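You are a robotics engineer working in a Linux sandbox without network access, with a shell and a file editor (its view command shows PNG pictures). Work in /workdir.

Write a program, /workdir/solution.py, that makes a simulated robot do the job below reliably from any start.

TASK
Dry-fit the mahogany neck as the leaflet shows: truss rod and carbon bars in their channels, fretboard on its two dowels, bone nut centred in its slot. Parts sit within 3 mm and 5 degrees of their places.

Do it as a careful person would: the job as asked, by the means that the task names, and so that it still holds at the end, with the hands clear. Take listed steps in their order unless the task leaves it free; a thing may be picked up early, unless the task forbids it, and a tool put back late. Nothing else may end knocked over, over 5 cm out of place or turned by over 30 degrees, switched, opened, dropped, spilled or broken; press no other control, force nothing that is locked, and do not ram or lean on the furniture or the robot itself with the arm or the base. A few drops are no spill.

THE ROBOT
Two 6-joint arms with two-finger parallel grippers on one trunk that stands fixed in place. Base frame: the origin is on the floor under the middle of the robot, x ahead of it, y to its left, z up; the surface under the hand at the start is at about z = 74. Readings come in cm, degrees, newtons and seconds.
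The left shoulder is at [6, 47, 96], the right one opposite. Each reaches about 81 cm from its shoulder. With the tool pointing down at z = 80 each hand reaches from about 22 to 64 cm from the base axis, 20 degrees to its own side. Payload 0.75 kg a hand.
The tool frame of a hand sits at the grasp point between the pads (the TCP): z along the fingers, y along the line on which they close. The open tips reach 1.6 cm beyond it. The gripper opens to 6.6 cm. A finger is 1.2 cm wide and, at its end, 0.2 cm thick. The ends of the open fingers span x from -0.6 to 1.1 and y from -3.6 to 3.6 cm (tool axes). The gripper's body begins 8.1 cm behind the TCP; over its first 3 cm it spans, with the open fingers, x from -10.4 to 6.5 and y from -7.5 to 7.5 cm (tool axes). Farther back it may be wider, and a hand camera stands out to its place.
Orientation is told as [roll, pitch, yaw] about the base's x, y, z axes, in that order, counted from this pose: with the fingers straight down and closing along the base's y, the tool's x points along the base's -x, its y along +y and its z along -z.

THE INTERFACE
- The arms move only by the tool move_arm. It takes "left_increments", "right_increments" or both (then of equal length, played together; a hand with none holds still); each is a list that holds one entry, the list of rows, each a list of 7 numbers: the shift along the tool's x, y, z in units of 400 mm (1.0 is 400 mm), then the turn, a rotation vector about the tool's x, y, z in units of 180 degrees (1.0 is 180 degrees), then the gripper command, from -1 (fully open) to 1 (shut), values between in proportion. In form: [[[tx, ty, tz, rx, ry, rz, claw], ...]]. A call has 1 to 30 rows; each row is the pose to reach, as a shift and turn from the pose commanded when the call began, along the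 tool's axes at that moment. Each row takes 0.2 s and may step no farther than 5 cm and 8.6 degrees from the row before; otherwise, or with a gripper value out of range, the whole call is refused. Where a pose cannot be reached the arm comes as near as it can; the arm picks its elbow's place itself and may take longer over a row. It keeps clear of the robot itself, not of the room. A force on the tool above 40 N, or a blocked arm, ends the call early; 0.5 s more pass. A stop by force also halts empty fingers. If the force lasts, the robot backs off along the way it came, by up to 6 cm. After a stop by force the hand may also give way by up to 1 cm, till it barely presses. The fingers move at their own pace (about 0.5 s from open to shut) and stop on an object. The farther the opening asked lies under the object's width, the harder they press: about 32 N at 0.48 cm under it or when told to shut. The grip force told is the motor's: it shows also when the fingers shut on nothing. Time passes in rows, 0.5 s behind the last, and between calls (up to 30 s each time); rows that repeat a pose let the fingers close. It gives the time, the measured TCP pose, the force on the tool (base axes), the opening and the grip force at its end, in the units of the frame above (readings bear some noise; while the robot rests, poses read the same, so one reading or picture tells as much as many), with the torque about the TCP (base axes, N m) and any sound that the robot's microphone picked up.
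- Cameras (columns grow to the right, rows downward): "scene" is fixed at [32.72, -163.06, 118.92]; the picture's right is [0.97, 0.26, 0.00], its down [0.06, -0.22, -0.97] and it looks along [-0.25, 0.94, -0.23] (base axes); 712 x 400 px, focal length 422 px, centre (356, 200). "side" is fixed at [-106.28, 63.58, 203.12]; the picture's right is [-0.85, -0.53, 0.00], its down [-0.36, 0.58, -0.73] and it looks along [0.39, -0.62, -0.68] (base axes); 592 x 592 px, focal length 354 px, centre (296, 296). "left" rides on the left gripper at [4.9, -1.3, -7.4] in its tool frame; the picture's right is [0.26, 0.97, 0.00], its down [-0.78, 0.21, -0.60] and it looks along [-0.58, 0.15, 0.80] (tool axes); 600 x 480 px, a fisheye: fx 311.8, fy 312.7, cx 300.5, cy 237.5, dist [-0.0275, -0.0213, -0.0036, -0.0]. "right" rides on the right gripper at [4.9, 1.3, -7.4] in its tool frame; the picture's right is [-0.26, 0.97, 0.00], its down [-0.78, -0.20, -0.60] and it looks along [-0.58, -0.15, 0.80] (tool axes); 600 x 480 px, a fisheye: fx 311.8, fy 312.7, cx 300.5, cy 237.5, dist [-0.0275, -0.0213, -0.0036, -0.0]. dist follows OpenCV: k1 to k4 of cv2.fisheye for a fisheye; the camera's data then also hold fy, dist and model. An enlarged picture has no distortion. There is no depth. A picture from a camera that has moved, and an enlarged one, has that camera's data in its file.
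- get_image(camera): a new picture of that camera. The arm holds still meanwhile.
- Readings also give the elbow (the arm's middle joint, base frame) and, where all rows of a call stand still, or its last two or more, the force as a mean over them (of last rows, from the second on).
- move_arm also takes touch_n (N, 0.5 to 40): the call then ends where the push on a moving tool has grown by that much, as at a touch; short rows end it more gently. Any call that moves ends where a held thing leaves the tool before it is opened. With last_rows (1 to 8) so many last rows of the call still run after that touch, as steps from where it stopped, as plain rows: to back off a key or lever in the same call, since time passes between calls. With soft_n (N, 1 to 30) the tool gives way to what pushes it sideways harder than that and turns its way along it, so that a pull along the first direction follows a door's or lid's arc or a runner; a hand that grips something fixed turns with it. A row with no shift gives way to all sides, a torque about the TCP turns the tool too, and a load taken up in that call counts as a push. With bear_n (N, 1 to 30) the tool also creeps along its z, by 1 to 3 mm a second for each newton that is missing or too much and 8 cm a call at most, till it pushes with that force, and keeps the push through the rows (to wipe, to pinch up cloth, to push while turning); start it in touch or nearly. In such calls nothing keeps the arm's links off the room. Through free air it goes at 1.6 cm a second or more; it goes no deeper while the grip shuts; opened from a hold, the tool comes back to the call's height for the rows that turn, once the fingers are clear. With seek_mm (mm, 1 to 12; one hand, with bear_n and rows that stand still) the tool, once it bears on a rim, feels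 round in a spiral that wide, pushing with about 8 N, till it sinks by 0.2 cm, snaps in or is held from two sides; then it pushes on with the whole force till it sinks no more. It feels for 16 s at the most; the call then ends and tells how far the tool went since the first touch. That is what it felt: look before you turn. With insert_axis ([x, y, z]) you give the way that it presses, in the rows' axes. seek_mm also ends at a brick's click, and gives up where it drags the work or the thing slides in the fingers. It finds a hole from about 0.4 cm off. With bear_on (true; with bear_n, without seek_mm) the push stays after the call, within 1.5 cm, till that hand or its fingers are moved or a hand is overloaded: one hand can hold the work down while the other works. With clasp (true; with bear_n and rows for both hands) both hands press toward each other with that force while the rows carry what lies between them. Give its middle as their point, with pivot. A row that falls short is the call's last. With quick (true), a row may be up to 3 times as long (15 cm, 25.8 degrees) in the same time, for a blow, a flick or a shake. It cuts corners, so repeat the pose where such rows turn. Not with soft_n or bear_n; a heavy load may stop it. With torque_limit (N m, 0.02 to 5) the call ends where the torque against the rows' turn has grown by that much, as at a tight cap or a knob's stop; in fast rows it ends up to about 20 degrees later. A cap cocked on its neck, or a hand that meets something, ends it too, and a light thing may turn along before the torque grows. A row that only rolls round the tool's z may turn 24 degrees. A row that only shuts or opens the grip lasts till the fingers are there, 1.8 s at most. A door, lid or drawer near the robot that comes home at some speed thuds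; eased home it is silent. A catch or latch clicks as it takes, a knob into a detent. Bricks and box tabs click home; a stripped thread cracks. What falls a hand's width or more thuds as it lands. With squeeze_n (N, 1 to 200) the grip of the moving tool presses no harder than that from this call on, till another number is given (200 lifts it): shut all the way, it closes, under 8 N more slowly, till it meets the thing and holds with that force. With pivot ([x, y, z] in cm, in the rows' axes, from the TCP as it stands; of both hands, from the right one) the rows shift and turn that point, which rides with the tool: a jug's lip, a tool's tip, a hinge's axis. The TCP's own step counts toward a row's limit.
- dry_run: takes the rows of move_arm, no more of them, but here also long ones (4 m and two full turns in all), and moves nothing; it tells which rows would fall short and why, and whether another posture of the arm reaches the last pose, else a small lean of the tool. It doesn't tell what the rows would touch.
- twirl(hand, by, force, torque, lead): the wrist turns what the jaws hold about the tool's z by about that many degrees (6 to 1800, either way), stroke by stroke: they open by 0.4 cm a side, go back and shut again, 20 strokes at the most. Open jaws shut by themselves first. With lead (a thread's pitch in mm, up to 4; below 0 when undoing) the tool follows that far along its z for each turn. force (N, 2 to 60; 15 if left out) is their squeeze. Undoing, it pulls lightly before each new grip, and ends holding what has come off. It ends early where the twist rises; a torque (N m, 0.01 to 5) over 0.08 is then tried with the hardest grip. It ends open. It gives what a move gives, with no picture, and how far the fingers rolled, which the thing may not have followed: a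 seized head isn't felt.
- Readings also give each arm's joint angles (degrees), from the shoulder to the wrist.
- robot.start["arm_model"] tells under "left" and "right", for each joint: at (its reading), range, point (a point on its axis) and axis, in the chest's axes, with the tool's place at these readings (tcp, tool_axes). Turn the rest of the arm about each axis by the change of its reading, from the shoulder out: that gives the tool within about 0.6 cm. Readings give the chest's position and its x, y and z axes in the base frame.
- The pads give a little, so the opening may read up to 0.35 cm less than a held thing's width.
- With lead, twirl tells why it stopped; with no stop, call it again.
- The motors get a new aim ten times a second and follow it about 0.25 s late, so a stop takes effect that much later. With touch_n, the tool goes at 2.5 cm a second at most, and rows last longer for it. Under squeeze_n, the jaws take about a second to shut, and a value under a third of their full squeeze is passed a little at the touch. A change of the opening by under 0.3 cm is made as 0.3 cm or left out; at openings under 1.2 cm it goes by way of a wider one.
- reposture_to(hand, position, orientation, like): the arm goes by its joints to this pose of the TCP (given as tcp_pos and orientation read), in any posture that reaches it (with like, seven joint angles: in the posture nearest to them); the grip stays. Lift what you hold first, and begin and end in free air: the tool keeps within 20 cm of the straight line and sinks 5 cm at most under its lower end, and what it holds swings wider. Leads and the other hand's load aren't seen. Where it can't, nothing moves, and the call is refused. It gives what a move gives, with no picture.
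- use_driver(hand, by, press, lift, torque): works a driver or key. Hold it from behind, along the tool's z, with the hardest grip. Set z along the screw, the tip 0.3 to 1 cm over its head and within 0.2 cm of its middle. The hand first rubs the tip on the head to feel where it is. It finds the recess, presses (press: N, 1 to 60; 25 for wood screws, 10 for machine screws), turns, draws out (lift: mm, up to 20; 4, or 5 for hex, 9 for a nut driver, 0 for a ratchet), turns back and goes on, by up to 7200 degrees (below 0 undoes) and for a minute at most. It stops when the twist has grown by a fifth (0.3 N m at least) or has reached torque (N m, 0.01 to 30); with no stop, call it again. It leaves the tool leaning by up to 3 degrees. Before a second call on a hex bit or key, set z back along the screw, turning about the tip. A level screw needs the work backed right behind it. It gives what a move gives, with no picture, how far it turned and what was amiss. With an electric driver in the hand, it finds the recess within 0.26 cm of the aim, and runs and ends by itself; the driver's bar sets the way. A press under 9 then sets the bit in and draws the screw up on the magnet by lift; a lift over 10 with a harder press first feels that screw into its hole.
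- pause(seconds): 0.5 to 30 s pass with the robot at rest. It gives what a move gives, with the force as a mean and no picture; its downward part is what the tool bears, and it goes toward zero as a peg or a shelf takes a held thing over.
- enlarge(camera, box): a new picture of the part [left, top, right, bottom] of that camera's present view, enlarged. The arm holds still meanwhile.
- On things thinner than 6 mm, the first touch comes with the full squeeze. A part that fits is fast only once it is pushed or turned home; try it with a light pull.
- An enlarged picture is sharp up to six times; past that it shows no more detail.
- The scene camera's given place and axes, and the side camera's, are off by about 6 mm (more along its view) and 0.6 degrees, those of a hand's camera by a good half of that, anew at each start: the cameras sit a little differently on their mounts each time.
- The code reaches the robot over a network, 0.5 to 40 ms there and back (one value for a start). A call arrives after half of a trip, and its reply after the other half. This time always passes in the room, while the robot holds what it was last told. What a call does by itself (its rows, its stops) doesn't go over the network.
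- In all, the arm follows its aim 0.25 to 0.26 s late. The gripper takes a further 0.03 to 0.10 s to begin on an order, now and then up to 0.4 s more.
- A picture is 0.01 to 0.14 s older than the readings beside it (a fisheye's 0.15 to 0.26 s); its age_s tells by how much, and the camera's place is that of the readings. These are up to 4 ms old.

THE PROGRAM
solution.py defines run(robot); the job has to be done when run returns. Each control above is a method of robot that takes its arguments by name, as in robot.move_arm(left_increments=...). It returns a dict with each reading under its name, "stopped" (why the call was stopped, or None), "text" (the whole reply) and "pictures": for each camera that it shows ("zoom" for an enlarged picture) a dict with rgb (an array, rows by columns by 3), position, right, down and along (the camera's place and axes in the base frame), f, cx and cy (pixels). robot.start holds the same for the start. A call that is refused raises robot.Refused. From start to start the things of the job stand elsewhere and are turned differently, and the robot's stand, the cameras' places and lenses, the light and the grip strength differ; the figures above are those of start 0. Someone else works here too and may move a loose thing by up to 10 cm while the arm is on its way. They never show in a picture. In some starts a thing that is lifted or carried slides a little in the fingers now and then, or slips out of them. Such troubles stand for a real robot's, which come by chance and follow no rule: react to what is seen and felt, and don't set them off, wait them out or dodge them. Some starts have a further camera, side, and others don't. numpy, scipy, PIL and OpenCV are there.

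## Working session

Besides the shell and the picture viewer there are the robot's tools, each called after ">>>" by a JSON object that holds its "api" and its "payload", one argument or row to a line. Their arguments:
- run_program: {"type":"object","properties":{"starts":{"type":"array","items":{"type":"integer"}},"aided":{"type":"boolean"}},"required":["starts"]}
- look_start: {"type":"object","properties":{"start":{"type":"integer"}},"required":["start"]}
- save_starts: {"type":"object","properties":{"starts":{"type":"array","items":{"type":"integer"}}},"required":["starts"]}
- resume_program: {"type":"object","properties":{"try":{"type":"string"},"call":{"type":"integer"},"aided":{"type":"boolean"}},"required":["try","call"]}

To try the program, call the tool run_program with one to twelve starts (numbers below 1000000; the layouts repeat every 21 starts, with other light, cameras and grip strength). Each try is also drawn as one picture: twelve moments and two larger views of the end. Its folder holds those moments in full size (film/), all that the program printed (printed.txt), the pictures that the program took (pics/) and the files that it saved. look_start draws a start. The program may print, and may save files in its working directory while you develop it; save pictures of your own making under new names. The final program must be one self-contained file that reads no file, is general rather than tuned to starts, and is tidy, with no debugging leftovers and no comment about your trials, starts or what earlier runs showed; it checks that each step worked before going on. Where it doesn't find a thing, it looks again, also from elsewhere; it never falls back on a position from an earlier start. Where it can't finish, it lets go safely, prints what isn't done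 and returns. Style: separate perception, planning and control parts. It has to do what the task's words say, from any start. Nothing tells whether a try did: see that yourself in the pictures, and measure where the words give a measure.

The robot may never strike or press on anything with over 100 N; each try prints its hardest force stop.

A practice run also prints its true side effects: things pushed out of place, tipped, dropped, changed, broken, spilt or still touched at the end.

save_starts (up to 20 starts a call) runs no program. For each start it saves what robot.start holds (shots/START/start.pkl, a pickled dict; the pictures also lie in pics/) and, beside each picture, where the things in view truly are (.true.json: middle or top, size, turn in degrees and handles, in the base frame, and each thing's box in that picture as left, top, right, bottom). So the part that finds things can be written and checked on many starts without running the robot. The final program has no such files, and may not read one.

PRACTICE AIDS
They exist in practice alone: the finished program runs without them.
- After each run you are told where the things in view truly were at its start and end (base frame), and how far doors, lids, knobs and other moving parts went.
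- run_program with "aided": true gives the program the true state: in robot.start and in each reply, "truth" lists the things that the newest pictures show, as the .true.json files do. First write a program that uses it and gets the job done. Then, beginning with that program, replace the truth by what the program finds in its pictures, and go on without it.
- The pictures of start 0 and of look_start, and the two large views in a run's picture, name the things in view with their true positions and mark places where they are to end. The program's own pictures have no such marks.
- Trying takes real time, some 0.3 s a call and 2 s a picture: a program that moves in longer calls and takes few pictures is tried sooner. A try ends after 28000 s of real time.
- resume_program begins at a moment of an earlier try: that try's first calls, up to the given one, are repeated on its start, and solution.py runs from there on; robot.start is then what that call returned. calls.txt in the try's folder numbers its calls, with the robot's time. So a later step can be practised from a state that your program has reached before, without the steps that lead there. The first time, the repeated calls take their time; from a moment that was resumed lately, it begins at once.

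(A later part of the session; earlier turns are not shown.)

```bash
cd /workdir; cat src/00_head.py src/10_geometry.py src/20_models.py src/25_parts.py
```

```text
"""Dry-fits a guitar neck: truss rod, two carbon bars, two dowels, fretboard and nut.

The parts of this file, in order: geometry, models, perception, calibration, planning, control, job.
Lengths are in cm and angles in radians. Poses are 4 x 4 matrices. Unless said otherwise they are in
the neck frame: origin on the bench under the middle of the neck, y from heel to head, z up.
"""
import itertools
from contextlib import suppress
from dataclasses import dataclass, replace, field
from functools import cached_property

import cv2
import numpy as np
from scipy.linalg import block_diag
from scipy.ndimage import gaussian_filter1d, map_coordinates, maximum_filter, uniform_filter1d
from scipy.spatial import ConvexHull
from scipy.spatial.transform import Rotation
from scipy.stats import siegelslopes


class Trouble(Exception):
    """A step that did not work out."""


class OutOfReach(Trouble):
    """A step that no hand can take."""
# ======================================================================================================
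# Geometry
# ======================================================================================================
X, Y, Z = np.eye(3)
DEG = np.pi / 180
UPRIGHT, HALF_TURN, UPSIDE_DOWN = np.eye(3), np.diag([-1.0, -1, 1]), np.diag([-1.0, 1, -1])


def norm(vectors):
    return np.linalg.norm(vectors, axis=-1)


def unit(vectors):
    return vectors / np.maximum(norm(vectors), 1e-12)[..., None]


def dot(a, b):
    return np.sum(a * b, axis=-1)


def turn(angle, axis):
    """Rotation matrices for one angle or an array of them."""
    vectors = np.asarray(angle, float)[..., None] * axis
    return Rotation.from_rotvec(vectors.reshape(-1, 3)).as_matrix().reshape(*vectors.shape, 3)


def rotvec(rotations):
    return Rotation.from_matrix(rotations.reshape(-1, 3, 3)).as_rotvec().reshape(rotations.shape[:-1])


def pose(position=(0, 0, 0), rotation=np.eye(3)):
    position = np.asarray(position, float)
    result = np.zeros(np.broadcast_shapes(position.shape[:-1], rotation.shape[:-2]) + (4, 4))
    result[..., :3, :3], result[..., :3, 3], result[..., 3, 3] = rotation, position, 1
    return result


def frame(position, *axes):
    """A pose from three rounded axes."""
    return pose(position, Rotation.from_matrix(np.transpose(axes)).as_matrix())


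def origin(poses):
    return poses[..., :3, 3]


def inverse(poses):
    back = np.swapaxes(poses[..., :3, :3], -1, -2)
    return pose(-dot(back, origin(poses)[..., None, :]), back)


def carry(poses, points):
    """Maps points (n x 3) through one pose or through each of many."""
    return np.asarray(points, float) @ np.swapaxes(poses[..., :3, :3], -1, -2) + origin(poses)[..., None, :]


def point(poses, local):
    return carry(poses, [local])[..., 0, :]


def shifted(poses, shift):
    return pose(shift) @ poses


def twisted(poses, twist, pivot):
    """Shifts by twist[:3] and turns by the rotation vector twist[3:] about the pivot."""
    twist = np.asarray(twist, float)
    rotation = turn(1.0, twist[..., 3:])
    return pose(pivot - dot(rotation, np.asarray(pivot)[..., None, :]) + twist[..., :3], rotation) @ poses


def twist_between(start, end, pivot):
    motion = end @ inverse(start)
    moved = dot(motion[..., :3, :3], np.asarray(pivot)[..., None, :]) + origin(motion)
    return np.concatenate([moved - pivot, rotvec(motion[..., :3, :3])], axis=-1)


def between(start, end, step, angle, pivot=None):
    """Even steps from one pose (left out) to another, with the pivot on a straight line."""
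    pivot = origin(start) if pivot is None else pivot
    twist = twist_between(start, end, pivot)
    way = norm(twist[:3]) + norm(twist[3:]) * norm(origin(start) - pivot)
    count = int(np.ceil(max(way / step, norm(twist[3:]) / angle, 1)))
    return twisted(start, np.outer(np.arange(1, count + 1) / count, twist), pivot)


def levelled(place):
    """The part of a pose's rotation that is about the vertical."""
    return turn(np.arctan2(-place[0, 1], place[1, 1]), Z)


def point_slopes(levers):
    """How points at these levers from the pivot move with a small twist: three rows for each."""
    return np.vstack([np.hstack([np.eye(3), np.cross(lever, np.eye(3))]) for lever in levers])


def repivoted(covariance, shift):
    """The covariance of a twist, when its pivot is shifted."""
    change = np.vstack([point_slopes([shift]), np.eye(6)[3:]])
    return change @ covariance @ change.T


def spread(shift, angle):
    """The six standard deviations of a twist; either half may be one number or three."""
    return np.concatenate([np.broadcast_to(shift, 3), np.broadcast_to(angle, 3) * DEG])


class Solid:
    """A convex body."""

    def __init__(self, corners):
        self.corners = np.array(corners, float)
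        planes = ConvexHull(self.corners).equations
        self.planes = planes[np.unique(planes.round(4) + 0.0, axis=0, return_index=True)[1]]

    def at(self, place):
        moved = object.__new__(Solid)
        moved.corners, moved.planes = carry(place, self.corners), self.planes @ inverse(place)
        return moved

    def grown(self, margin):
        larger = object.__new__(Solid)
        larger.corners, larger.planes = self.corners, self.planes - (0, 0, 0, margin)
        return larger

    def heights(self, points):
        return points @ self.planes[:, :3].T + self.planes[:, 3]

    def distance(self, points):
        """A lower bound of each point's distance; negative inside."""
        return self.heights(points).max(axis=-1)

    def hides(self, eye, points, grow):
        """Tells for each point whether the sight line to it passes through the body."""
        near, far = self.heights(eye) - grow, self.heights(points) - grow
        cut = near / np.where(near == far, 1e-12, near - far)
        enters = np.where(near > 0, np.where(far < 0, cut, 1), 0).max(axis=-1)
        leaves = np.where((near <= 0) & (far > 0), cut, 1).min(axis=-1)
        return enters < leaves

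    def ridges(self):
        """Yields each edge's two ends and the normals of the two faces that meet there."""
        touches = abs(self.heights(self.corners)) < 1e-3
        for faces in itertools.combinations(range(len(self.planes)), 2):
            ends = self.corners[touches[:, faces].all(axis=1)]
            if len(ends) == 2:
                yield ends[0], ends[1], self.planes[faces, :3]

    def wires(self, step):
        """Points along the edges."""
        return np.vstack([np.linspace(a, b, int(norm(b - a) / step) + 2) for a, b, _ in self.ridges()])


def box(xs, ys, zs):
    return Solid(list(itertools.product(xs, ys, zs)))


def stick(width, ys, height, bevel):
    """A bar along y whose long edges are bevelled."""
    return Solid([(sx * (width / 2 - dx), y, sz * (height / 2 - dz)) for sx in (-1, 1) for sz in (-1, 1) for y in ys
                  for dx, dz in ((bevel, 0), (0, bevel))])


def slab(outline, zs):
    """A body that is symmetric in x, from its half widths along y."""
    return Solid([(side * x, y, z) for x, y in outline for side in (-1, 1) for z in zs])


def cylinder(radius, ends, axis, sides=12):
    rim = turn(np.arange(sides) * 2 * np.pi / sides, axis) @ (X * radius / np.cos(np.pi / sides) ** 0.5)
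    return Solid(np.vstack([rim + end * axis for end in ends]))


def underpinned(solid):
    """A body together with the space under it."""
    return Solid(np.vstack([solid.corners, solid.corners * (1, 1, 0)]))


def clearance(points, solids):
    """The least distance from the points to the solids, as far as it is under 3 cm."""
    points = points.reshape(-1, 3)
    low, high = points.min(axis=0) - 3, points.max(axis=0) + 3
    near = (s for s in solids if np.all(s.corners.max(axis=0) > low) and np.all(s.corners.min(axis=0) < high))
    return min((solid.distance(points).min() for solid in near), default=3.0)
# ======================================================================================================
# Models: the shapes of the neck, the parts and the gripper, and the edges that a camera can see on them
# ======================================================================================================
# A contrast holds weights on log red, green and blue; the weighted sum is higher on an edge's inner side.
LIGHT = np.array([0.55, 0.4, 0.05])
DARK = -LIGHT
SOOT = np.array([-1.0, 0.0, 0.8])
BLUE = np.array([-0.6, 0.0, 0.6])
PALE = np.array([-1.0, 0.0, 1.1])
ANY = np.zeros(3)
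BLACK, AZURE, WHITE, BROWN = range(4)
EDGE = np.dtype([("point", float, 3), ("tangent", float, 3), ("inward", float, 3), ("contrast", float, 3),
                 ("faces", float, (2, 3)), ("spacing", float)])


def edge_samples(points, tangent, inward, contrast, faces, spacing):
    samples = np.zeros(len(points), EDGE)
    for name, value in zip(EDGE.names, (points, tangent, inward, contrast, faces, spacing)):
        samples[name] = value
    return samples


def line(start, end, inward, contrast, faces=(Z, -Z)):
    """Samples of a straight edge, each with the spacing at which it is needed.

    The edge shows where just one of its two faces looks at the camera; by default it always does.
    """
    start, way = np.array(start, float), np.subtract(end, start)
    count = 2 ** int(np.ceil(np.log2(max(norm(way) / 0.2, 4 if norm(way) > 0.3 else 2))))
    index = np.arange(1, count)
    spacing = np.maximum(norm(way), 1.5) * (index & -index) / count
    return edge_samples(start + np.outer(index / count, way), unit(way), inward, contrast, faces, spacing)


def ring(centre, radius, contrast):
    index = np.arange(1, 17)
    out = turn(index * np.pi / 8, Z) @ X
    return edge_samples(centre + radius * out, np.cross(Z, out), -out, contrast, (Z, -Z), 0.3 * (index & -index))


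def rectangle(xs, ys, z, contrast):
    corners = np.array([(xs[i], ys[j], z) for i, j in ((0, 0), (1, 0), (1, 1), (0, 1))])
    return np.concatenate([line(a, b, unit(corners.mean(axis=0) - (a + b) / 2), contrast)
                           for a, b in zip(corners, np.roll(corners, -1, axis=0))])


def silhouette(solid, contrast):
    return np.concatenate([line(a, b, -unit(faces.sum(axis=0)), contrast, faces) for a, b, faces in solid.ridges()])


def creases(solid):
    """The edges between two faces that are both in sight."""
    return np.concatenate([line(a, b, unit(faces[0] - faces[1]), ANY, faces * [[1], [-1]]) for a, b, faces in solid.ridges()])


def mirrored(edges):
    """The edges together with their mirror image in x."""
    twin = edges.copy()
    for name in ("point", "tangent", "inward", "faces"):
        twin[name][..., 0] *= -1
    return np.concatenate([edges, twin])


def probes(colour, weight, xs, ys, zs=(0,)):
    """Points at which a colour speaks for a shape (weight above 0) or against it: x, y, z, colour, weight."""
    points = np.array(list(itertools.product(xs, ys, zs)), float)
    return np.column_stack([points, np.tile((colour, weight / len(points)), (len(points), 1))])


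def streak(colour, start, end, flank, z=0):
    """Probes for a coloured line along y with none of that colour beside it or beyond its ends."""
    along, beyond = np.linspace(start + 0.2, end - 0.2, int(np.clip((end - start) * 4, 6, 90))), (0.6, 0.9, 1.2)
    return np.vstack([probes(colour, 1, [0], along, [z]), probes(colour, -0.8, (-flank, flank), along, [z]),
                      probes(colour, -0.4, [0], [*np.subtract(start, beyond), *np.add(end, beyond)], [z])])


@dataclass(eq=False)
class Shape:
    """A rigid thing, with its stances: each way in which it can lie, and the probes for it as it lies so.

    Its outline may look too wide or too narrow by its fuzz, and is sampled a gap of pixels apart.
    """
    solids: list
    edges: np.ndarray
    stances: list = ()
    axis: np.ndarray = field(default_factory=lambda: Y)
    fuzz: float = 0.04
    gap: float = 9.0

    @property
    def corners(self):
        return np.vstack([solid.corners for solid in self.solids])

    @property
    def size(self):
        return np.ptp(self.corners, axis=0)

    @cached_property
    def wires(self):
        return np.vstack([solid.wires(min(0.7, self.size.max() / 8)) for solid in self.solids])

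    def solids_at(self, place):
        return [solid.at(place) for solid in self.solids]


NECK_TOP, HEAD_TOP, JIG_TOP, CLAMP_TOP = 3.1, 2.34, 0.89, 2.03
HEEL, NUT_SLOT = -32.05, (14.96, 15.59)
NECK_OUTLINE = ((2.9, HEEL), (2.15, 16.35))
HEAD_OUTLINE = ((2.2, 16.35), (2.34, 17.14), (3.715, 19.88), (3.15, 30.3), (1.5, 32.05))
ROD_CHANNEL_END, POCKET_END = 11.02, -28.76
BAR_CHANNEL_X, BAR_CHANNEL_Y = 1.15, (-26.65, 9.52)
DOWEL_HOLES = ((1.25, -29.21), (1.25, 13.15))
TUNER_HOLES = tuple(itertools.product((-2.01, 2.01), (21.375, 25.2, 29.03)))
CLAMPS = (((2.835, 4.275), (-27.08, -23.06)), ((2.28, 3.735), (7.92, 11.93)), ((-4.275, -2.835), (-27.08, -23.06)),
          ((-3.735, -2.28), (7.92, 11.93)), ((-2.19, 2.19), (-33.41, HEEL)), ((-1.5, 1.5), (32.07, 33.8)))
BENCH_X, BENCH_Y = (-23.5, 40.0), (-39.0, 36.0)


def neck_shape():
    jig = box((-5, 5), (-34.04, 34.04), (0, JIG_TOP))
    solids = [jig, slab(NECK_OUTLINE, (JIG_TOP, NECK_TOP)), slab(HEAD_OUTLINE[1:], (JIG_TOP, HEAD_TOP))]
    solids += [box(xs, ys, (JIG_TOP, CLAMP_TOP)) for xs, ys in CLAMPS]
    rim = NECK_TOP - 0.02
    half = [line((*NECK_OUTLINE[0], rim), (*NECK_OUTLINE[1], rim), -X, LIGHT),
            line((0.525, HEEL, rim), (0.525, POCKET_END, rim), X, LIGHT),
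            line((0.335, POCKET_END, rim), (0.335, ROD_CHANNEL_END, rim), X, LIGHT),
            line((0.525, HEEL, rim), (2.9, HEEL, rim), Y, ANY),
            rectangle((BAR_CHANNEL_X - 0.295, BAR_CHANNEL_X + 0.295), BAR_CHANNEL_Y, rim, DARK)]
    half += [line((*a, HEAD_TOP), (*b, HEAD_TOP), -X, LIGHT) for a, b in zip(HEAD_OUTLINE[1:3], HEAD_OUTLINE[2:4])]
    edges = [mirrored(np.concatenate(half)), silhouette(jig, DARK),
             line((-0.335, ROD_CHANNEL_END, rim), (0.335, ROD_CHANNEL_END, rim), Y, LIGHT)]
    edges += [line((-2, y, rim), (2, y, rim), side * Y, LIGHT) for y, side in zip((*NUT_SLOT, 16.35), (-1, 1, -1))]
    edges += [rectangle(xs, ys, CLAMP_TOP - 0.02, LIGHT) for xs, ys in CLAMPS]
    edges += [ring((*hole, rim), 0.32, DARK) for hole in DOWEL_HOLES]
    edges += [ring((*hole, HEAD_TOP), 0.49, DARK) for hole in TUNER_HOLES]
    return Shape(solids, np.concatenate(edges), fuzz=0.001)


def plain_shape(solid, contrast, marks):
    return Shape([solid], silhouette(solid, contrast), [(UPRIGHT, marks)])


def rod_shape():
    """Only the blue sleeve has edges to go by: the metal ends mirror what is around them."""
    sleeve = (-16.75, 20.0)
    body, brass = stick(0.6, sleeve, 0.9, 0.1), cylinder(0.45, (-21.4, -18.4), Y)
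    ends = [stick(0.6, ys, 0.9, 0.1) for ys in ((-18.4, sleeve[0]), (sleeve[1], 21.4))]
    edges = silhouette(body, BLUE)
    edges = [edges[abs(edges["tangent"] @ Y) > 0.9]]
    for y, inward in zip(sleeve, (Y, -Y)):
        edges.append(line((-0.27, y, 0.45), (0.27, y, 0.45), inward, BLUE, (Z, 0 * Z)))
        edges.append(mirrored(line((0.3, y, -0.4), (0.3, y, 0.4), inward, BLUE, (X, 0 * X))))
< truncated lines 363-396 >
...probes(BROWN, -0.6, (-1.6, 1.6), along, [0.6])]
    solids = [*bars, box((-1.1, 1.1), (-middle, middle), (0, 0.65))]
    return Shape(solids, np.concatenate([silhouette(solid, -BLUE) for solid in solids]), [(UPRIGHT, np.vstack(marks))])


def block_shape():
    inner, outer = np.linspace(-4, 4, 9), (-5.3, 5.3)
    marks = [probes(BROWN, 1, inner, inner, [0.6]), probes(BROWN, -0.5, inner, outer, [0.6]),
             probes(BROWN, -0.5, outer, inner, [0.6])]
    return plain_shape(box((-4.5, 4.5), (-4.5, 4.5), (-1, 1)), -BLUE, np.vstack(marks))


def dowel_shape():
    heights = (-0.6, -0.2, 0.2, 0.6)
    marks = [probes(BLACK, 1, [0], [0], heights), probes(BLACK, -0.6, (-0.8, 0.8), [0], heights),
             probes(BLACK, -0.6, [0], (-0.8, 0.8), heights), probes(BLACK, -0.3, [0], [0], (1.6, 2.0))]
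    body = Solid(np.vstack([cylinder(0.3, (-0.825, 0.825), Z).corners, cylinder(0.225, (-0.9, 0.9), Z).corners]))
    stances = [(UPRIGHT, np.vstack(marks)), (turn(np.pi / 2, X), streak(BLACK, -0.9, 0.9, 0.9))]
    return Shape([body], silhouette(body, SOOT), stances, Z, gap=4.5)


def nut_shape():
    body = box((-0.25, 0.25), (-2.15, 2.15), (-0.6, 0.6))
    stances = [(attitude, streak(WHITE, -2.15, 2.15, 1.2, top)) for attitude, top in ((UPRIGHT, 0.5), (turn(np.pi / 2, Y), 0.2))]
    return Shape([body], np.concatenate([silhouette(body, PALE), creases(body)]), stances, gap=6)


NECK, ROD, BOARD, DOWEL, BLOCK = neck_shape(), rod_shape(), board_shape(), dowel_shape(), block_shape()
BAR = plain_shape(stick(0.5, (-18, 18), 0.6, 0.04), SOOT, streak(BLACK, -18, 18, 0.8))
NUT = nut_shape()
BARE_NECK = Shape(NECK.solids, NECK.edges[(NECK.edges["point"][:, 2] > CLAMP_TOP) | (abs(NECK.edges["tangent"] @ Y) > 0.7)],
                  fuzz=NECK.fuzz)
NECK_SURROUND = Shape(NECK.solids, NECK.edges[(NECK.edges["point"][:, 2] < CLAMP_TOP) | (NECK.edges["point"][:, 1] > 17)],
                      fuzz=NECK.fuzz)
BOARD_SPAN = 14.0
ROD_REST, BOARD_REST = rest_shape(5.6, (12, 14), 1.6), rest_shape(3.45, (BOARD_SPAN - 0.8, BOARD_SPAN + 0.8), 1.4)

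BENCH = box((-100, 100), (-100, 100), (-5, 0))
HARDWARE_TRAY = [box((-20, 16), (-70, BENCH_Y[0]), (0, 2)), box((-20, 16), (-70, -40.5), (0, 4.5))]


def leaflet_solid(ends):
    """The standing leaflet, from the two ends of its foot."""
    along = unit(ends[1] - ends[0])
    back = np.cross(along, Z)
    return Solid([end + side * 1.5 * along + depth * back + z * Z for end, side in zip(ends, (-1, 1))
                  for depth, z in ((-0.3, 0), (10.5, 27.5), (15, 27.5), (22, 0))])


# The robot's own deck, in the base frame.
DECK = box((-30, 16.5), (-62, 62), (75, 84.5))

# The gripper, in its tool frame. The fingers are given shut, the one on the side of +y.
TIP_X, TIP_Z, FULL_OPENING = (-0.16, 0.85), 1.6, 6.6
TIP = np.array([np.mean(TIP_X), 0, TIP_Z])
FINGER = (Solid([(x, y, z) for xs, ys, z in ((TIP_X, (0, 0.16), TIP_Z), ((-1.55, 1.7), (0.33, 2.0), -2.6))
                 for x in xs for y in ys]),
          Solid([(x, y, z) for xs, ys, z in (((-1.55, 1.7), (0.33, 2.0), -2.6), ((-2.3, 2.9), (0.5, 2.7), -4.6),
                                             ((-3.2, 2.6), (0.8, 2.9), -8.1)) for x in xs for y in ys]))
PALM = (box((-3.2, 2.6), (-7.5, 7.5), (-11, -8.1)), box((-3.8, 3.8), (-3.8, 3.8), (-21, -11)),
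        box((-10.4, -3), (-2.6, 2.6), (-14.5, -9.5)))
LENS_HOUSING = box((2.6, 6.5), (-2.8, 2.8), (-10.5, -7.0))
OTHER_SIDE = pose(rotation=np.diag([1.0, -1, 1]))


def finger_places(opening):
    return pose((0, opening / 2, 0)), OTHER_SIDE @ pose((0, opening / 2, 0))


def finger_solids(opening):
    return [solid.at(place) for place in finger_places(opening) for solid in FINGER]


def fingertip_edges(opening):
    """The outline that the hand's own camera sees of both fingertips."""
    edges = []
    for side in (-1, 1):
        back, front = (np.array([x, side * opening / 2, TIP_Z]) for x in TIP_X)
        outer = front + (0, side * 0.162, 0)
        edges += [line(back, front, side * Y, DARK), line(front, outer, -X, DARK),
                  line(outer, outer + (0.22, side * 0.553, -1.2), -side * Y - X, DARK),
                  line(back, back + (-0.495, side * 0.125, -1.5), side * Y, DARK)]
    return np.concatenate(edges)
# ======================================================================================================
# The parts: where each belongs, how it can lie, and how it can be gripped
# ======================================================================================================
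POINTING_DOWN = np.array([[0, 1, 0], [1, 0, 0], [0, 0, -1.0]])
GRASP = np.dtype([("tool", float, (4, 4)), ("width", float), ("cost", float)])


def signed(*values):
    return (0, *values, *np.negative(values))


def pinches(shape, headings, depth, pitches, offsets=(0,), rolls=(0,), corner=1.0, cost=0.0, lever=1.0, tipping=False):
    """Grasps from above, in the part's frame.

    The pads close along x turned by the heading. A point of the tips' edge, from their middle (corner 0)
    to their lower corner (1), lies so deep under the part's top and so far along y from its centre.
    If the part tips between rolled pads, they are centred on it as it then stands.
    """
    table = np.array(list(itertools.product(headings, pitches, rolls, offsets)), float)
    heading, pitch, roll = table[:, :3].T * DEG
    rotation = turn(heading, Z) @ POINTING_DOWN @ turn(roll, X) @ turn(pitch, Y)
    centres, solid = table[:, 3:] * Y, shape.solids[0]
    slopes = rotation[..., 1] * (1, 1, 0) @ solid.planes[:, :3].T
    width = 2 * (-solid.heights(centres) / np.maximum(slopes, 1e-6)).min(axis=1)
    edge = TIP - np.outer(np.clip(rotation[:, 2, 0] * 4, -1, 1), X) * corner * np.ptp(TIP_X) / 2
    height = shape.size[2] / 2 - depth - width / 2 * abs(np.sin(roll)) * (not tipping)
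    centres = centres - tipping * (shape.size[2] - depth) * rotation[:, 2:, 1] * rotation[..., 1] * (1, 1, 0)
    grasps = np.zeros(len(table), GRASP)
    grasps["tool"] = pose(centres + np.outer(height, Z) - dot(rotation, edge[:, None]), rotation)
    grasps["width"] = width
    grasps["cost"] = cost + pitch ** 2 + (roll / 0.14) ** 2 + (table[:, 3] / lever) ** 2
    return grasps[grasps["width"] < FULL_OPENING - 0.35]


def lying_pinches(shape, headings, depth):
    """Grasps from above for a small part that has fallen over."""
    fallen = pose(rotation=shape.stances[1][0])
    grasps = pinches(Shape(shape.solids_at(fallen), shape.edges), headings, depth, signed(15, 30, 42, 52), rolls=signed(4))
    grasps["tool"] = inverse(fallen) @ grasps["tool"]
    return grasps


@dataclass(eq=False)
class Kind:
    """A kind of part.

    It sinks by `seat` into its goal, and gets in if its marks are within their slack. It is offered leaning by
    `lean` degrees and short of its stop by `backoff`; the stop lies `onward`, or else at the end that goes in first.
    If its groove is open at one end, it can lie in there as far from the stop as its `play`.
    If it has flat sides, the pads turn it flush with them, and it may go in rolled by one of its `cants`.
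    It is rocked `across` its groove, or in circles if it has none. It is pushed with up to `firmness` newtons, and
    counts as seated within its tolerance. If a transfer costs more than its ease, it is better moved to another
    place first; its rough grasps are good only for that.
    """
    name: str
    shape: Shape
    goals: list
    seat: float
    marks: list
    slack: list
    grasps: np.ndarray
    symmetries: np.ndarray
    yaws: np.ndarray
    tilts: np.ndarray
    lean: float = 0.0
    backoff: float = 0.0
    play: float = 0.0
    onward: np.ndarray = None
    cants: tuple = (0,)
    across: tuple = (1, 0, 0)
    firmness: float = 16.0
    tolerance: tuple = (0.3, 0.3)
    ease: float = 4.0
    rough_grasps: tuple = ()

    @property
    def long(self):
        return bool(self.shape.size.max() > 10)

    @property
    def doubt(self):
        """How far off a guess of its pose may be."""
        return spread(0.3, 1.0 if self.long else 5.0)

    @property
    def looseness(self):
        """How far off a guess of its pose in the fingers may be, in the tool's axes."""
        return spread((0.3, 0.08, 0.3), (2, 4, 2)) if self.long else spread((0.15, 0.04, 0.15), (1, 10, 1))

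    @property
    def slips(self):
        """Twists in the tool frame by which it may have slid between the pads, the smallest first."""
        steps = (signed(0.7, 1.4), signed(1.5, 3, 5, 8)) if self.long else (signed(0.5), signed(12, 25, 40))
        twists = [np.array([along, 0, 0, 0, pitch * DEG, yaw * DEG])
                  for along, pitch, yaw in itertools.product(*steps, signed(2, 4) if self is BOARD_KIND else (0,))]
        return sorted(twists, key=lambda twist: abs(twist[0]) + abs(twist[3:]).sum() * self.shape.size.max() / 2)[1:]


def part_kinds():
    """The parts in the leaflet's order."""
    pitches, alone, slight = signed(10, 20, 30, 38, 45, 50), pose()[None], np.arange(-4, 4.1, 0.5)
    rod = Kind("truss rod", ROD, [pose((0, ROD_CHANNEL_END - 21.4, NECK_TOP - 0.45))], 0.9,
               [(0, -18.4, -0.45), (0, 21.4, -0.45)], [(0.025, 0.08, 0.08), (0.1, 0.1, 0.25)],
               pinches(ROD, (0, 180), 0.48, pitches, signed(1, 2, 3), signed(4, 8), lever=2.5, tipping=True),
               alone, np.arange(360), slight, lean=2.5, backoff=0.4, play=4.0, onward=Y, cants=signed(4, 8),
               tolerance=(0.25, 0.25))
    bar = Kind("carbon bar", BAR, [pose((x, np.mean(BAR_CHANNEL_Y), NECK_TOP - 0.3)) for x in (BAR_CHANNEL_X, -BAR_CHANNEL_X)],
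               0.6, [(0, -18, -0.3), (0, 18, -0.3)], [(0.025, 0.08, 0.08), (0.1, 0.1, 0.25)],
               pinches(BAR, (0, 180), 0.32, pitches, signed(2, 4, 6, 8, 10), signed(4, 8), lever=8, tipping=True),
               alone, np.arange(-90, 90), slight, lean=2.5, backoff=0.3, cants=signed(4, 8))
    rolled = pose(rotation=np.concatenate([turn(np.arange(0, 360, 10) * DEG, Z) @ end for end in (UPRIGHT, UPSIDE_DOWN)]))
    dowel = Kind("dowel", DOWEL, [pose((*hole, NECK_TOP - 0.3)) for hole in DOWEL_HOLES], 1.2,
                 [(0, 0, -0.9), (0, 0, 0.9)], [(0.03, 0.03, 0.12), (0.07, 0.07, 0.12)],
                 np.concatenate([pinches(DOWEL, [0], 0.6, signed(10, 20, 30, 38, 45, 50, 55), corner=0.5),
                                 pinches(DOWEL, [0], 0.35, (-50, -45, -40, 40, 45, 50), corner=-0.4, cost=1.5)]),
                 rolled, np.arange(0, 180, 20), np.zeros(1), across=(0, 0, 0), firmness=32,
                 rough_grasps=[lying_pinches(DOWEL, [0], 0.46)])
    board = Kind("fretboard", BOARD, [pose((0, BOARD_Y, NECK_TOP + 0.3))], 0.6,
                 [*((x, y - BOARD_Y, -0.3) for x, y in DOWEL_HOLES), (-2.5, 0, -0.3)],
                 [(0.03, 0.03, 0.08), (0.08, 0.08, 0.25), (0.2, 0.2, 0.15)],
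                 pinches(BOARD, (0, 180), 0.5, pitches, signed(1, 2, 3), signed(3, 5), lever=2.5),
                 alone, np.arange(360), slight, lean=1.3, across=(0, 0, 0), ease=2.5,
                 rough_grasps=[pinches(BOARD, (0, 180), min(1.3, 1.7 - 6 * np.sin(roll * DEG)), signed(10, 20, 30),
                                       signed(4, 7, 10, 17) if roll < 9 else signed(3, 6, 9), (roll, -roll), lever=12)
                               for roll in (1, 4, 6, 8, 10, 11.5, 13)])
    turned = pose(rotation=np.array([UPRIGHT, HALF_TURN, UPSIDE_DOWN, HALF_TURN @ UPSIDE_DOWN]))
    nut = Kind("nut", NUT, [pose((0, np.mean(NUT_SLOT), NECK_TOP + 0.3), turn(np.pi / 2, Z))], 0.3,
               [(0, -2.15, -0.6), (0, 2.15, -0.6), (0, 0, 0.6)], [(0.08, 0.035, 0.08)] * 2 + [(0.15, 0.06, 0.1)],
               np.concatenate([pinches(NUT, [0], 0.28, (*pitches, 54, -54), signed(0.8, 1.5), signed(4, 8, 12), lever=2, tipping=True),
                               pinches(NUT, [0], 0.28, (-54, -50, 50, 54), (-1.5, 1.5), (-16.5, 16.5), lever=2, tipping=True),
                               pinches(NUT, [90], 0.35, pitches, corner=0.6, cost=1.5),
                               pinches(NUT, [90], 0.4, (-50, -45, -40, 40, 45, 50), corner=-0.62, cost=4)]),
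               turned, np.arange(0, 180, 5), np.arange(-40, 41, 5), backoff=0.2, onward=-Y, cants=signed(4, 8, 12, 16.5),
               across=(0, 1, 0), firmness=4, tolerance=(0.2, 0.3), rough_grasps=[lying_pinches(NUT, (0, 90), 0.38)])
    return rod, bar, dowel, board, nut


KINDS = ROD_KIND, BAR_KIND, DOWEL_KIND, BOARD_KIND, NUT_KIND = part_kinds()
BOARD_BY_ITS_HEEL = replace(BOARD_KIND, rough_grasps=(), grasps=pinches(
    BOARD, (0, 180), 0.5, signed(10, 20, 30, 38), (-21.6, -22.2, -22.7, -23.1), signed(6, 8, 10, 11.5, 13), lever=8))


@dataclass(eq=False)
class Part:
    """One part, with its pose as far as known, its earlier one while it is looked for, and its goal once it is seated.

    While it is held: its pose in the tool frame, its width between the pads, and where it was taken from.
    It is stubborn if pressing did not bring it home. It is to be gripped higher than usual by its lift.
    """
    kind: Kind
    place: np.ndarray = None
    goal: np.ndarray = None
    hold: np.ndarray = None
    width: float = None
    home: np.ndarray = None
    earlier: np.ndarray = None
    stubborn: bool = False
    lift: float = 0.0

    @property
    def shape(self):
        return self.kind.shape

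    @property
    def fallen(self):
        return not self.kind.long and abs(self.place[2, 2]) < 0.5

    @property
    def overhang(self):
        """How far its far end may droop while it is held off its middle."""
        return 0.15 * max(0.0, abs(point(inverse(self.hold), TIP) @ self.shape.axis) - 3) * (self.kind is BOARD_KIND)

    def nearest(self, goal):
        """Of the poses that are equivalent to a goal, the one that is most like its own."""
        goals = goal @ self.kind.symmetries
        return goals[norm(twist_between(self.place, goals, origin(goal))[:, 3:]).argmin()]

    def engages(self, goal):
        """Tells whether it is partly in its seat, where it may be pressed and slid home."""
        offsets = carry(self.place, self.kind.marks) - carry(goal, self.kind.marks)
        return offsets[:, 2].min() < self.kind.seat - 0.12 and np.all(abs(offsets[:, :2]) < (0.45, 0.45 + self.kind.play))


def toppled(goal):
    """Poses in which a dowel may lie beside its hole."""
    return [pose(origin(goal) + 0.6 * (Z + heading @ X), heading @ turn(np.pi / 2, Y)) for heading in turn(np.arange(0, 360, 30) * DEG, Z)]


def rolled_board(place, roll):
    """A pose of the fretboard, rolled by some degrees about its row of dots."""
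    return twisted(place, np.r_[0 * Z, roll * DEG * place[:3, 1]], point(place, (DOTS_X, 0, 0.3)))


def nut_is_askew(offsets):
    """Tells from its marks' offsets whether the nut leans away from the fretboard, or stands on the far rim of its slot."""
    foot = offsets[:2].mean(axis=0)
    return offsets[2, 1] - foot[1] > 0.13 or offsets[:2, 1].max() > (0.15 if foot[2] > 0.18 else 0.3)
```

```bash
cd /workdir; cat src/30_perception.py
```

```text
# ======================================================================================================
# Perception: fits the models' edges to pictures, and searches pictures for the neck and the parts
# ======================================================================================================
class View:
    """One picture, with its lens, its camera's place and the bodies that hide something in it.

    Its doubt is the covariance of that place, for twists about the frame's origin. The fingers are in the camera's frame.
    """

    def __init__(self, picture):
        self.picture = picture
        self.height, self.width = picture["rgb"].shape[:2]
        self.focal = picture["f"]
        self.reported = frame(picture["position"], picture["right"], picture["down"], picture["along"])
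        self.place = self.reported
        self.doubt = np.zeros((6, 6))
        self.q = None
        self.fingers = []
        self.screens = []

    @property
    def eye(self):
        return origin(self.place)

    def pixels(self, points):
        local = (points - self.eye) @ self.place[:3, :3]
        lens = self.picture
        if lens.get("model") == "fisheye":
            radius = np.maximum(norm(local[..., :2]), 1e-9)
            angle = np.arctan2(radius, local[..., 2])
            bent = angle * np.polyval([*lens["dist"][::-1], 1], np.minimum(angle, 1.2) ** 2)
            flat = local[..., :2] * (bent / radius)[..., None] * (lens["f"], lens["fy"])
        else:
            flat = local[..., :2] / np.maximum(local[..., 2:], 1e-3) * lens["f"]
        return flat + (lens["cx"] - 0.5, lens["cy"] - 0.5)

    def shows(self, points, margin=4, beyond=0.0):
        """Tells which points lie in the picture and behind no body, with no finger up to so far beyond them."""
        pixels, sight = self.pixels(points), unit(points - self.eye)
        seen = np.all((pixels > margin) & (pixels < (self.width - margin, self.height - margin)), axis=-1)
        seen &= sight @ self.place[:3, 2] > 0.55
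        for finger in self.fingers:
            seen[seen] = ~finger.at(self.place).hides(self.eye, (points + beyond * sight)[seen], 0.04)
        for solid in self.screens:
            seen[seen] = ~solid.hides(self.eye, points[seen], -0.05)
        return seen

    def colours(self, pixels, blur=0.6):
        image = cv2.GaussianBlur(self.picture["rgb"].astype(np.float32), (0, 0), blur)
        grid = pixels.reshape(len(pixels), -1, 2).astype(np.float32)
        colours = cv2.remap(image, grid, None, cv2.INTER_LINEAR, borderMode=cv2.BORDER_REPLICATE)
        return colours.reshape(*pixels.shape[:-1], 3)


def log_colour(colours):
    return np.log(colours + 15)


def placed(edges, place):
    moved = edges.copy()
    moved["point"] = carry(place, edges["point"])
    for name in ("tangent", "inward", "faces"):
        moved[name] = edges[name] @ place[:3, :3].T
    return moved


def visible_edges(view, shape, place):
    """The samples of a shape that a view should show."""
    eye = point(inverse(place), view.eye)
    edges = shape.edges[shape.edges["spacing"] * view.focal >= shape.gap * norm(shape.edges["point"] - eye)]
    sight = unit(edges["point"] - eye)
    facing = dot(edges["faces"], sight[:, None]) < 0
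    edges = edges[(facing[:, 0] != facing[:, 1]) & (abs(dot(sight, edges["tangent"])) < 0.97)]
    edges = edges[view.shows(carry(place, edges["point"]), beyond=4)]
    for solid in shape.solids:
        edges = edges[~solid.hides(eye, edges["point"], -0.04)]
    return edges


@dataclass
class Matches:
    """Model points, each with the plane through the camera and the picture edge found for it."""
    points: np.ndarray
    eyes: np.ndarray
    normals: np.ndarray
    pixel: np.ndarray
    found: np.ndarray
    crosswise: np.ndarray

    def misses(self, place):
        return dot(carry(place, self.points) - self.eyes, self.normals)

    def slopes(self, place, pivot):
        return np.hstack([self.normals, np.cross(carry(place, self.points) - pivot, self.normals)])


def match_edges(view, shape, place, reach):
    """Looks for the picture's edge within reach (cm) to either side of each visible sample."""
    local = visible_edges(view, shape, place)
    if len(local) == 0:
        return Matches(*np.zeros((3, 0, 3)), np.zeros(0), *np.zeros((2, 0), bool))
    edges = placed(local, place)
    points, sight = edges["point"], edges["point"] - view.eye
    across = unit(np.cross(sight, edges["tangent"]))
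    across *= np.where(dot(across, edges["inward"]) < 0, -1, 1)[:, None]
    pixels = view.pixels(points)
    pixel = norm(sight) / view.focal
    slope = (view.pixels(points + pixel[:, None] * across) - pixels)
    span = np.clip(reach / pixel, 2.5, 60)
    step = max(0.6, span.max() / 30)
    offsets = step * np.arange(-int(span.max() / step) - 5, int(span.max() / step) + 6)
    profile = view.colours(pixels[:, None] + offsets[:, None] * slope[:, None], max(0.6, step))
    change = gaussian_filter1d(log_colour(profile), 1.7, axis=1, order=1) * 5
    strength = np.where(edges["contrast"].any(axis=1)[:, None], dot(change, edges["contrast"][:, None]),
                        0.6 * norm(change))
    peaks = (strength >= np.roll(strength, 1, 1)) & (strength > np.roll(strength, -1, 1)) & (strength > 0.07)
    peaks &= abs(offsets) <= span[:, None]
    merit = peaks * np.sqrt(abs(strength)) * np.exp(-(offsets / span[:, None]) ** 2)
    rows, best = np.arange(len(points))[:, None], merit.argmax(axis=1).clip(5, len(offsets) - 6)[:, None]
    window = best + np.arange(-4, 5)
    rise = gaussian_filter1d(profile, 1.0, axis=1, order=1)
    weight = np.maximum(dot(rise[rows, window], rise[rows, best]), 0) ** 2 + 1e-9
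    offset = dot(weight, offsets[window]) / weight.sum(axis=1)
    normals = unit(np.cross(sight + (offset * pixel)[:, None] * across, edges["tangent"]))
    normals *= np.sign(dot(normals, across))[:, None]
    return Matches(local["point"], np.tile(view.eye, (len(points), 1)), normals, pixel, peaks.any(axis=1),
                   abs(local["tangent"] @ shape.axis) < 0.7)


@dataclass
class Fit:
    """A pose, what the pictures tell about it (for twists about the pivot), and how well they bear it out."""
    place: np.ndarray
    information: np.ndarray
    support: float = 0.0
    count: int = 0
    cross_support: float = 0.0
    cross_count: int = 0

    @property
    def quality(self):
        """The share of edges that fit, lowered where the few edges across the shape's length do not."""
        return min(self.support, (self.cross_support * self.cross_count + 4) / (self.cross_count + 4) + 0.25)

    @property
    def merit(self):
        """Ranks fits to the same pictures: edges that fit count for it, the others against it."""
        return (self.support - 0.3) * self.count + 4 * (self.cross_support - 0.15) * self.cross_count


def fit_shape(views, shape, guess, doubt, reaches, pivot=None):
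    """Moves a shape from its guessed pose onto the pictures' edges, searching ever nearer.

    The doubt is the guess's six standard deviations or its covariance. Each view may have its own small
    errors: a twist, and an outline too wide or too narrow.
    """
    if not views:
        return Fit(guess, np.zeros((6, 6)))
    pivot = origin(guess) if pivot is None else pivot
    least = np.diag(spread(shape.fuzz * (0.3 + abs(guess[0, 3]) / 10), 0.001) ** 2)
    prior = block_diag(np.diag(doubt ** -2.0) if doubt.ndim == 1 else np.linalg.inv(doubt),
                       *(block_diag(np.linalg.inv(repivoted(view.doubt, pivot) + least), shape.fuzz ** -2) for view in views))
    place, errors = guess, np.zeros((len(views), 7))
    for reach in reaches:
        groups = [match_edges(view, shape, twisted(place, error[:6], pivot), reach) for view, error in zip(views, errors)]
        matches = Matches(*(np.concatenate(column) for column in zip(*(vars(group).values() for group in groups))))
        if len(matches.points) == 0:
            return Fit(guess, np.zeros((6, 6)))
        by_error = block_diag(*(np.column_stack([group.slopes(place, pivot), -np.ones(len(group.points))]) for group in groups))
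        noise, cross = np.hypot(0.4 * matches.pixel, 0.012), matches.crosswise
        share = np.minimum(0.5, 40 / np.where(cross, cross.sum(), (~cross).sum()))
        for shrink in (0.6, 0.4, 0.25, 0.2):
            misses = matches.misses(place) + by_error @ errors.ravel()
            weights = matches.found * share / (np.maximum(noise, reach * shrink) ** 2 + misses ** 2)
            slopes = np.hstack([matches.slopes(place, pivot), by_error])
            information = slopes.T @ (weights[:, None] * slopes) + prior
            pull = slopes.T @ (weights * misses) + prior @ np.r_[twist_between(guess, place, pivot), errors.ravel()]
            step = -np.linalg.solve(information, pull)
            place, errors = twisted(place, step[:6], pivot), errors + step[6:].reshape(-1, 7)
    close = matches.found & (abs(matches.misses(place) + by_error @ errors.ravel()) < 3 * noise)
    return Fit(place, np.linalg.inv(np.linalg.inv(information)[:6, :6]) - prior[:6, :6], close.mean(), len(close),
               close[cross].sum() / max(cross.sum(), 1), cross.sum())


def narrowing(reach):
    """Search widths that shrink from the given one."""
    return [*np.geomspace(reach, 0.06, int(np.log(reach / 0.06) / 0.5) + 2), 0.06]


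def plane_grid(xs, ys, z, cell):
    x, y = np.meshgrid(np.arange(*xs, cell), np.arange(*ys, cell), indexing="ij")
    return np.stack([x, y, np.full_like(x, z)], axis=-1)


def search_neck(view, guess, shift, yaws, pitches, cell):
    """Correlates the neck's edges with a picture laid flat; returns the neck's pose as that view has it."""
    eye, camera = point(inverse(guess), view.eye), view.place
    view.place = inverse(guess) @ camera
    edges = NECK.edges[NECK.edges["spacing"] >= cell]
    facing = dot(edges["faces"], (edges["point"] - eye)[:, None]) < 0
    edges = edges[(facing[:, 0] != facing[:, 1]) & ~NECK.solids[1].hides(eye, edges["point"], -0.04)]
    flat = eye + (edges["point"] - eye) * ((NECK_TOP - eye[2]) / (edges["point"][:, 2:] - eye[2]))
    low, high = flat.min(axis=0)[:2] - cell, flat.max(axis=0)[:2] + cell
    template = np.zeros((*np.ceil((high - low) / cell).astype(int), 2), np.float32)
    np.add.at(template, tuple(np.round((flat[:, :2] - low) / cell).astype(int).T),
              unit(edges["inward"][:, :2]) * (1, 3) * np.sign(edges["contrast"][:, :1]))
    grid = plane_grid((low[0] - shift, high[0] + shift), (low[1] - shift, high[1] + shift), NECK_TOP, cell)
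    clear = finger_free(view).astype(np.float32)
    start, best = view.place, (-np.inf, None)
    for yaw, pitch in itertools.product(yaws, pitches):
        view.place = twisted(start, (0, 0, 0, pitch * DEG, 0, yaw * DEG), eye)
        pixels = view.pixels(grid).astype(np.float32)
        light = cv2.GaussianBlur(log_colour(view.colours(pixels)) @ np.float32(LIGHT), (0, 0), 1.2)
        slope = np.stack(np.gradient(light), axis=-1)
        slope *= (cv2.remap(clear, pixels, None, cv2.INTER_NEAREST) / (norm(slope) + 0.03))[..., None]
        _, score, _, corner = cv2.minMaxLoc(cv2.matchTemplate(slope, template, cv2.TM_CCORR))
        if score > best[0]:
            best = score, shifted(view.place, (shift - corner[1] * cell, shift - corner[0] * cell, 0))
    view.place = camera
    return camera @ inverse(best[1])


def finger_free(view):
    """A mask of the picture that is 0 on the hand's own fingers and at the dark rim of the lens."""
    dark = (cv2.GaussianBlur(view.picture["rgb"], (0, 0), 1.5).max(axis=2) < 80).astype(np.uint8)
    disc = cv2.getStructuringElement(cv2.MORPH_ELLIPSE, (19, 19))
    large = cv2.dilate(cv2.morphologyEx(dark, cv2.MORPH_OPEN, disc), disc) & dark
    return 1 - cv2.dilate(large, np.ones((9, 9), np.uint8))


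def ramp(values, low, high):
    return np.clip((values - low) / (high - low), 0, 1)


def on_bench(points, margin):
    return (points[..., 0] > BENCH_X[0] + margin) & (points[..., 1] < BENCH_Y[1] - margin)


def colour_classes(view):
    """How black, azure, white and brown each pixel is, judged against the bench's wood; None if that is not seen.

    Black is what is much darker than its near surroundings, which holds in shade and in glare alike.
    """
    bench = plane_grid((BENCH_X[0] + 1, 16), (BENCH_Y[0] + 1, BENCH_Y[1] - 1), 0, 0.7).reshape(-1, 3)
    bench = bench[view.shows(bench)]
    if len(bench) < 60:
        return None
    wood = np.median(log_colour(view.colours(view.pixels(bench)[None]))[0], axis=0)
    colour = log_colour(cv2.GaussianBlur(view.picture["rgb"].astype(np.float32), (0, 0), 0.7)) - np.float32(wood)
    light, cool = colour[..., 0], colour[..., 2] - colour[..., 0]
    dip = cv2.morphologyEx(light, cv2.MORPH_BLACKHAT, np.ones((int(0.03 * view.focal) * 2 + 1,) * 2))
    neutral = ramp(cool, 0.95, 0.75)
    return np.stack([ramp(dip, 0.3, 0.65) * ramp(cool, -0.1, 0.08) * neutral, ramp(cool, 0.7, 1.0),
                     ramp(cool, 0.1, 0.24) * ramp(light, -0.6, -0.4) * neutral, ramp(cool, -0.06, -0.18)], axis=-1)


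class Chart:
    """The space just above the bench in cells, each with the share of views that see a colour there."""
    CELL, LEVEL = 0.2, 0.4
    LOW, HIGH = np.array([-25, -40, 0.2]), np.array([27, 38, 5.1])

    def __init__(self, views, sticks=()):
        """The sticks, given by their two ends, are left out of every picture."""
        coarse = plane_grid(*np.transpose([self.LOW[:2] + 0.5, self.HIGH[:2]]), 0, 1.0)
        self.levels = np.arange(self.LOW[2], self.HIGH[2], self.LEVEL)
        size = (5 * coarse.shape[1], 5 * coarse.shape[0])
        sums = np.zeros((len(self.levels), *size[::-1], 4), np.float32)
        self.cover = np.zeros(sums.shape[:-1], np.float32)
        for view in views:
            classes, clear = colour_classes(view), finger_free(view).astype(np.float32)
            for spot in (spot for ends in sticks for spot in np.linspace(*ends, 90)):
                if unit(spot - view.eye) @ view.place[:3, 2] > 0.5:
                    radius = 0.62 * view.focal / ((spot - view.eye) @ view.place[:3, 2]) + 1.5
                    cv2.circle(clear, view.pixels(spot).round().astype(int).tolist(), int(radius), 0, -1)
            for level, z in enumerate(self.levels if classes is not None else ()):
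                points = coarse + z * Z
                weight = ramp(norm(points - view.eye) ** 2 / view.focal / (view.eye[2] - z), 0.26, 0.12)
                weight *= on_bench(view.eye + (points - view.eye) * view.eye[2] / (view.eye[2] - z), 0.4)
                weight[weight > 0] *= view.shows(points[weight > 0])
                pixels = cv2.resize(view.pixels(points).astype(np.float32), size)
                weight = cv2.resize(weight.astype(np.float32), size) * cv2.remap(clear, pixels, None, cv2.INTER_NEAREST)
                sums[level] += cv2.remap(classes.astype(np.float32), pixels, None, cv2.INTER_LINEAR) * weight[..., None]
                self.cover[level] += weight
        self.shares = sums / (self.cover[..., None] + 0.6)

    def scores(self, stance, places):
        """How well the colours bear out a shape in one of its stances, at each of many poses."""
        attitude, marks = stance
        cells = (carry(places, marks[:, :3] @ attitude) - self.LOW) / (self.CELL, self.CELL, self.LEVEL) - (0.5, 0.5, 0)
        index = [cells[..., 2].clip(0), cells[..., 0], cells[..., 1], np.broadcast_to(marks[:, 3], cells.shape[:-1])]
        return map_coordinates(self.shares, index, order=1) @ marks[:, 4]

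    def score(self, shape, place):
        """The best score at a pose, or just above it for a shape that is sunk into the neck."""
        return max(self.scores(stance, shifted(place, np.outer((0, 0.5), Z))).max() for stance in shape.stances)

    def peaks(self, flat, marks, yaws, count):
        """The best (x, y, yaw) for probes on a flattened chart."""
        best, best_yaw = np.full(flat.shape[:2], -1.0), np.zeros(flat.shape[:2])
        for yaw in yaws:
            cells = np.round((marks[:, :3] @ turn(yaw, Z).T)[:, :2] / self.CELL).astype(int)
            half, score = abs(cells).max(axis=0), 0
            for colour in np.unique(marks[:, 3]):
                kernel, chosen = np.zeros(2 * half + 1, np.float32), marks[:, 3] == colour
                np.add.at(kernel, tuple((cells[chosen] + half).T), marks[chosen, 4])
                score = score + cv2.filter2D(flat[..., int(colour)], -1, kernel, borderType=cv2.BORDER_CONSTANT)
            best_yaw[score > best] = yaw
            best = np.maximum(best, score)
        cells = np.argwhere(best == maximum_filter(best, 7))
        cells = cells[np.argsort(-best[tuple(cells.T)])[:count]]
        return [(*(self.LOW[:2] + (cell + 0.5) * self.CELL), best_yaw[tuple(cell)]) for cell in cells]

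    def search(self, shape, yaws, tilts, count, solids):
        """Likely poses of a shape among the solids, as (score, pose), the best first."""
        found = []
        for attitude, marks in shape.stances:
            heights = marks[marks[:, 4] > 0, 2] - (shape.corners @ attitude.T)[:, 2].min()
            layers = uniform_filter1d(self.shares, 1 + round(np.ptp(heights) / self.LEVEL), axis=0)
            flats = layers.max(axis=0), layers[abs(self.levels - heights.mean() - 0.1).argmin()]
            for x, y, yaw in (peak for flat in flats for peak in self.peaks(flat, marks, yaws * DEG, count)):
                turned = turn(yaw, Z) @ turn(np.array(tilts) * DEG, X) @ attitude
                lowest = carry(pose(rotation=turned), shape.corners)[..., 2].min(axis=-1)
                lifts = np.arange(0, NECK_TOP + 0.7, 0.1)[:, None] - lowest
                places = pose((x, y, 0) + lifts[..., None] * Z, turned).reshape(-1, 4, 4)
                scores = self.scores((attitude, marks), places)
                possible = (i for i in np.argsort(-scores)[:30] if can_lie(shape, places[i], solids))
                found += [(scores[i], places[i]) for i in itertools.islice(possible, 1)]
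        found.sort(key=lambda entry: -entry[0])
        corners = [carry(place, shape.corners) for _, place in found]
        return [entry for i, entry in enumerate(found) if all(norm(corners[i] - better).max() > 0.35 for better in corners[:i])]

    def erase(self, solid):
        """Forgets the colours under and around a solid."""
        cells = plane_grid(*np.transpose([self.LOW[:2] + self.CELL / 2, self.HIGH[:2]]), self.LOW[2], self.CELL)
        self.shares[:, solid.distance(cells) < 1] = 0

    def leaflet(self):
        """The leaflet as an obstacle, from the large white patch behind the neck; None if there is none."""
        white = (self.shares[0, ..., WHITE] > 0.45).astype(np.uint8)
        white[:int((8 - self.LOW[0]) / self.CELL)] = 0
        count, labels, boxes, _ = cv2.connectedComponentsWithStats(cv2.morphologyEx(white, cv2.MORPH_OPEN, np.ones((7, 7))))
        if count < 2 or boxes[1:, cv2.CC_STAT_WIDTH].max() * self.CELL < 15:
            return None
        patch = labels == 1 + boxes[1:, cv2.CC_STAT_WIDTH].argmax()
        columns = np.flatnonzero(patch.any(axis=0))
        xs, ys = (self.LOW[:2] + np.column_stack([patch.argmax(axis=0)[columns], columns]) * self.CELL).T
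        slope, offset = siegelslopes(xs, ys)
        return leaflet_solid(np.array([(offset + slope * y, y, 0) for y in ys[[0, -1]]]))


def can_lie(shape, place, solids):
    """Tells whether a shape sticks in no solid. A small one has to touch one, while a long one may lie on unknown props."""
    gap = clearance(carry(place, shape.wires), [BENCH, *solids])
    return gap > -0.35 and (gap < 0.3 or shape.size.max() > 10) and clearance(origin(place), solids) > 0


def black_share(views, points):
    """The share of the points that are not seen to be coloured: on average over the sharp views, and in all of them at once."""
    seen, coloured = [], []
    for view in views:
        colour = log_colour(view.colours(view.pixels(points)[None]))[0]
        seen.append(view.shows(points, beyond=4) & (norm(points - view.eye) < 0.06 * view.focal))
        coloured.append(seen[-1] & (abs(colour[:, 2] - colour[:, 0]) > 0.33))
    return 1 - np.sum(coloured) / np.sum(seen) if np.any(seen) else 0.0, 1 - np.any(coloured, axis=0).mean()


def lies_flush(views, goal, within):
    """Tells whether a carbon bar fills its channel with neither end higher than so much.

    Its edges are no guide there, since they cannot be told from the many other edges along the neck.
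    """
    top = BAR.size[2] / 2
    for ys in (np.arange(-17, -8.0, 0.5), np.arange(17, 8.0, -0.5)):
        face, above = (carry(goal, list(itertools.product(xs, ys, [z]))) for xs, z in (([0], top), ((-0.18, 0.18), top + within)))
        if black_share(views, face)[0] < 0.6 or black_share(views, above)[1] > 0.7:
            return False
    return True


def near_views(views, shape, place, count=12):
    """The views that show a shape most sharply."""
    points = carry(place, shape.wires[::max(1, len(shape.wires) // 40)])
    worth = [view.shows(points).mean() * view.focal / norm(view.eye - origin(place)) for view in views]
    return [views[i] for i in np.argsort(worth)[::-1][:count] if worth[i] > 0]
```

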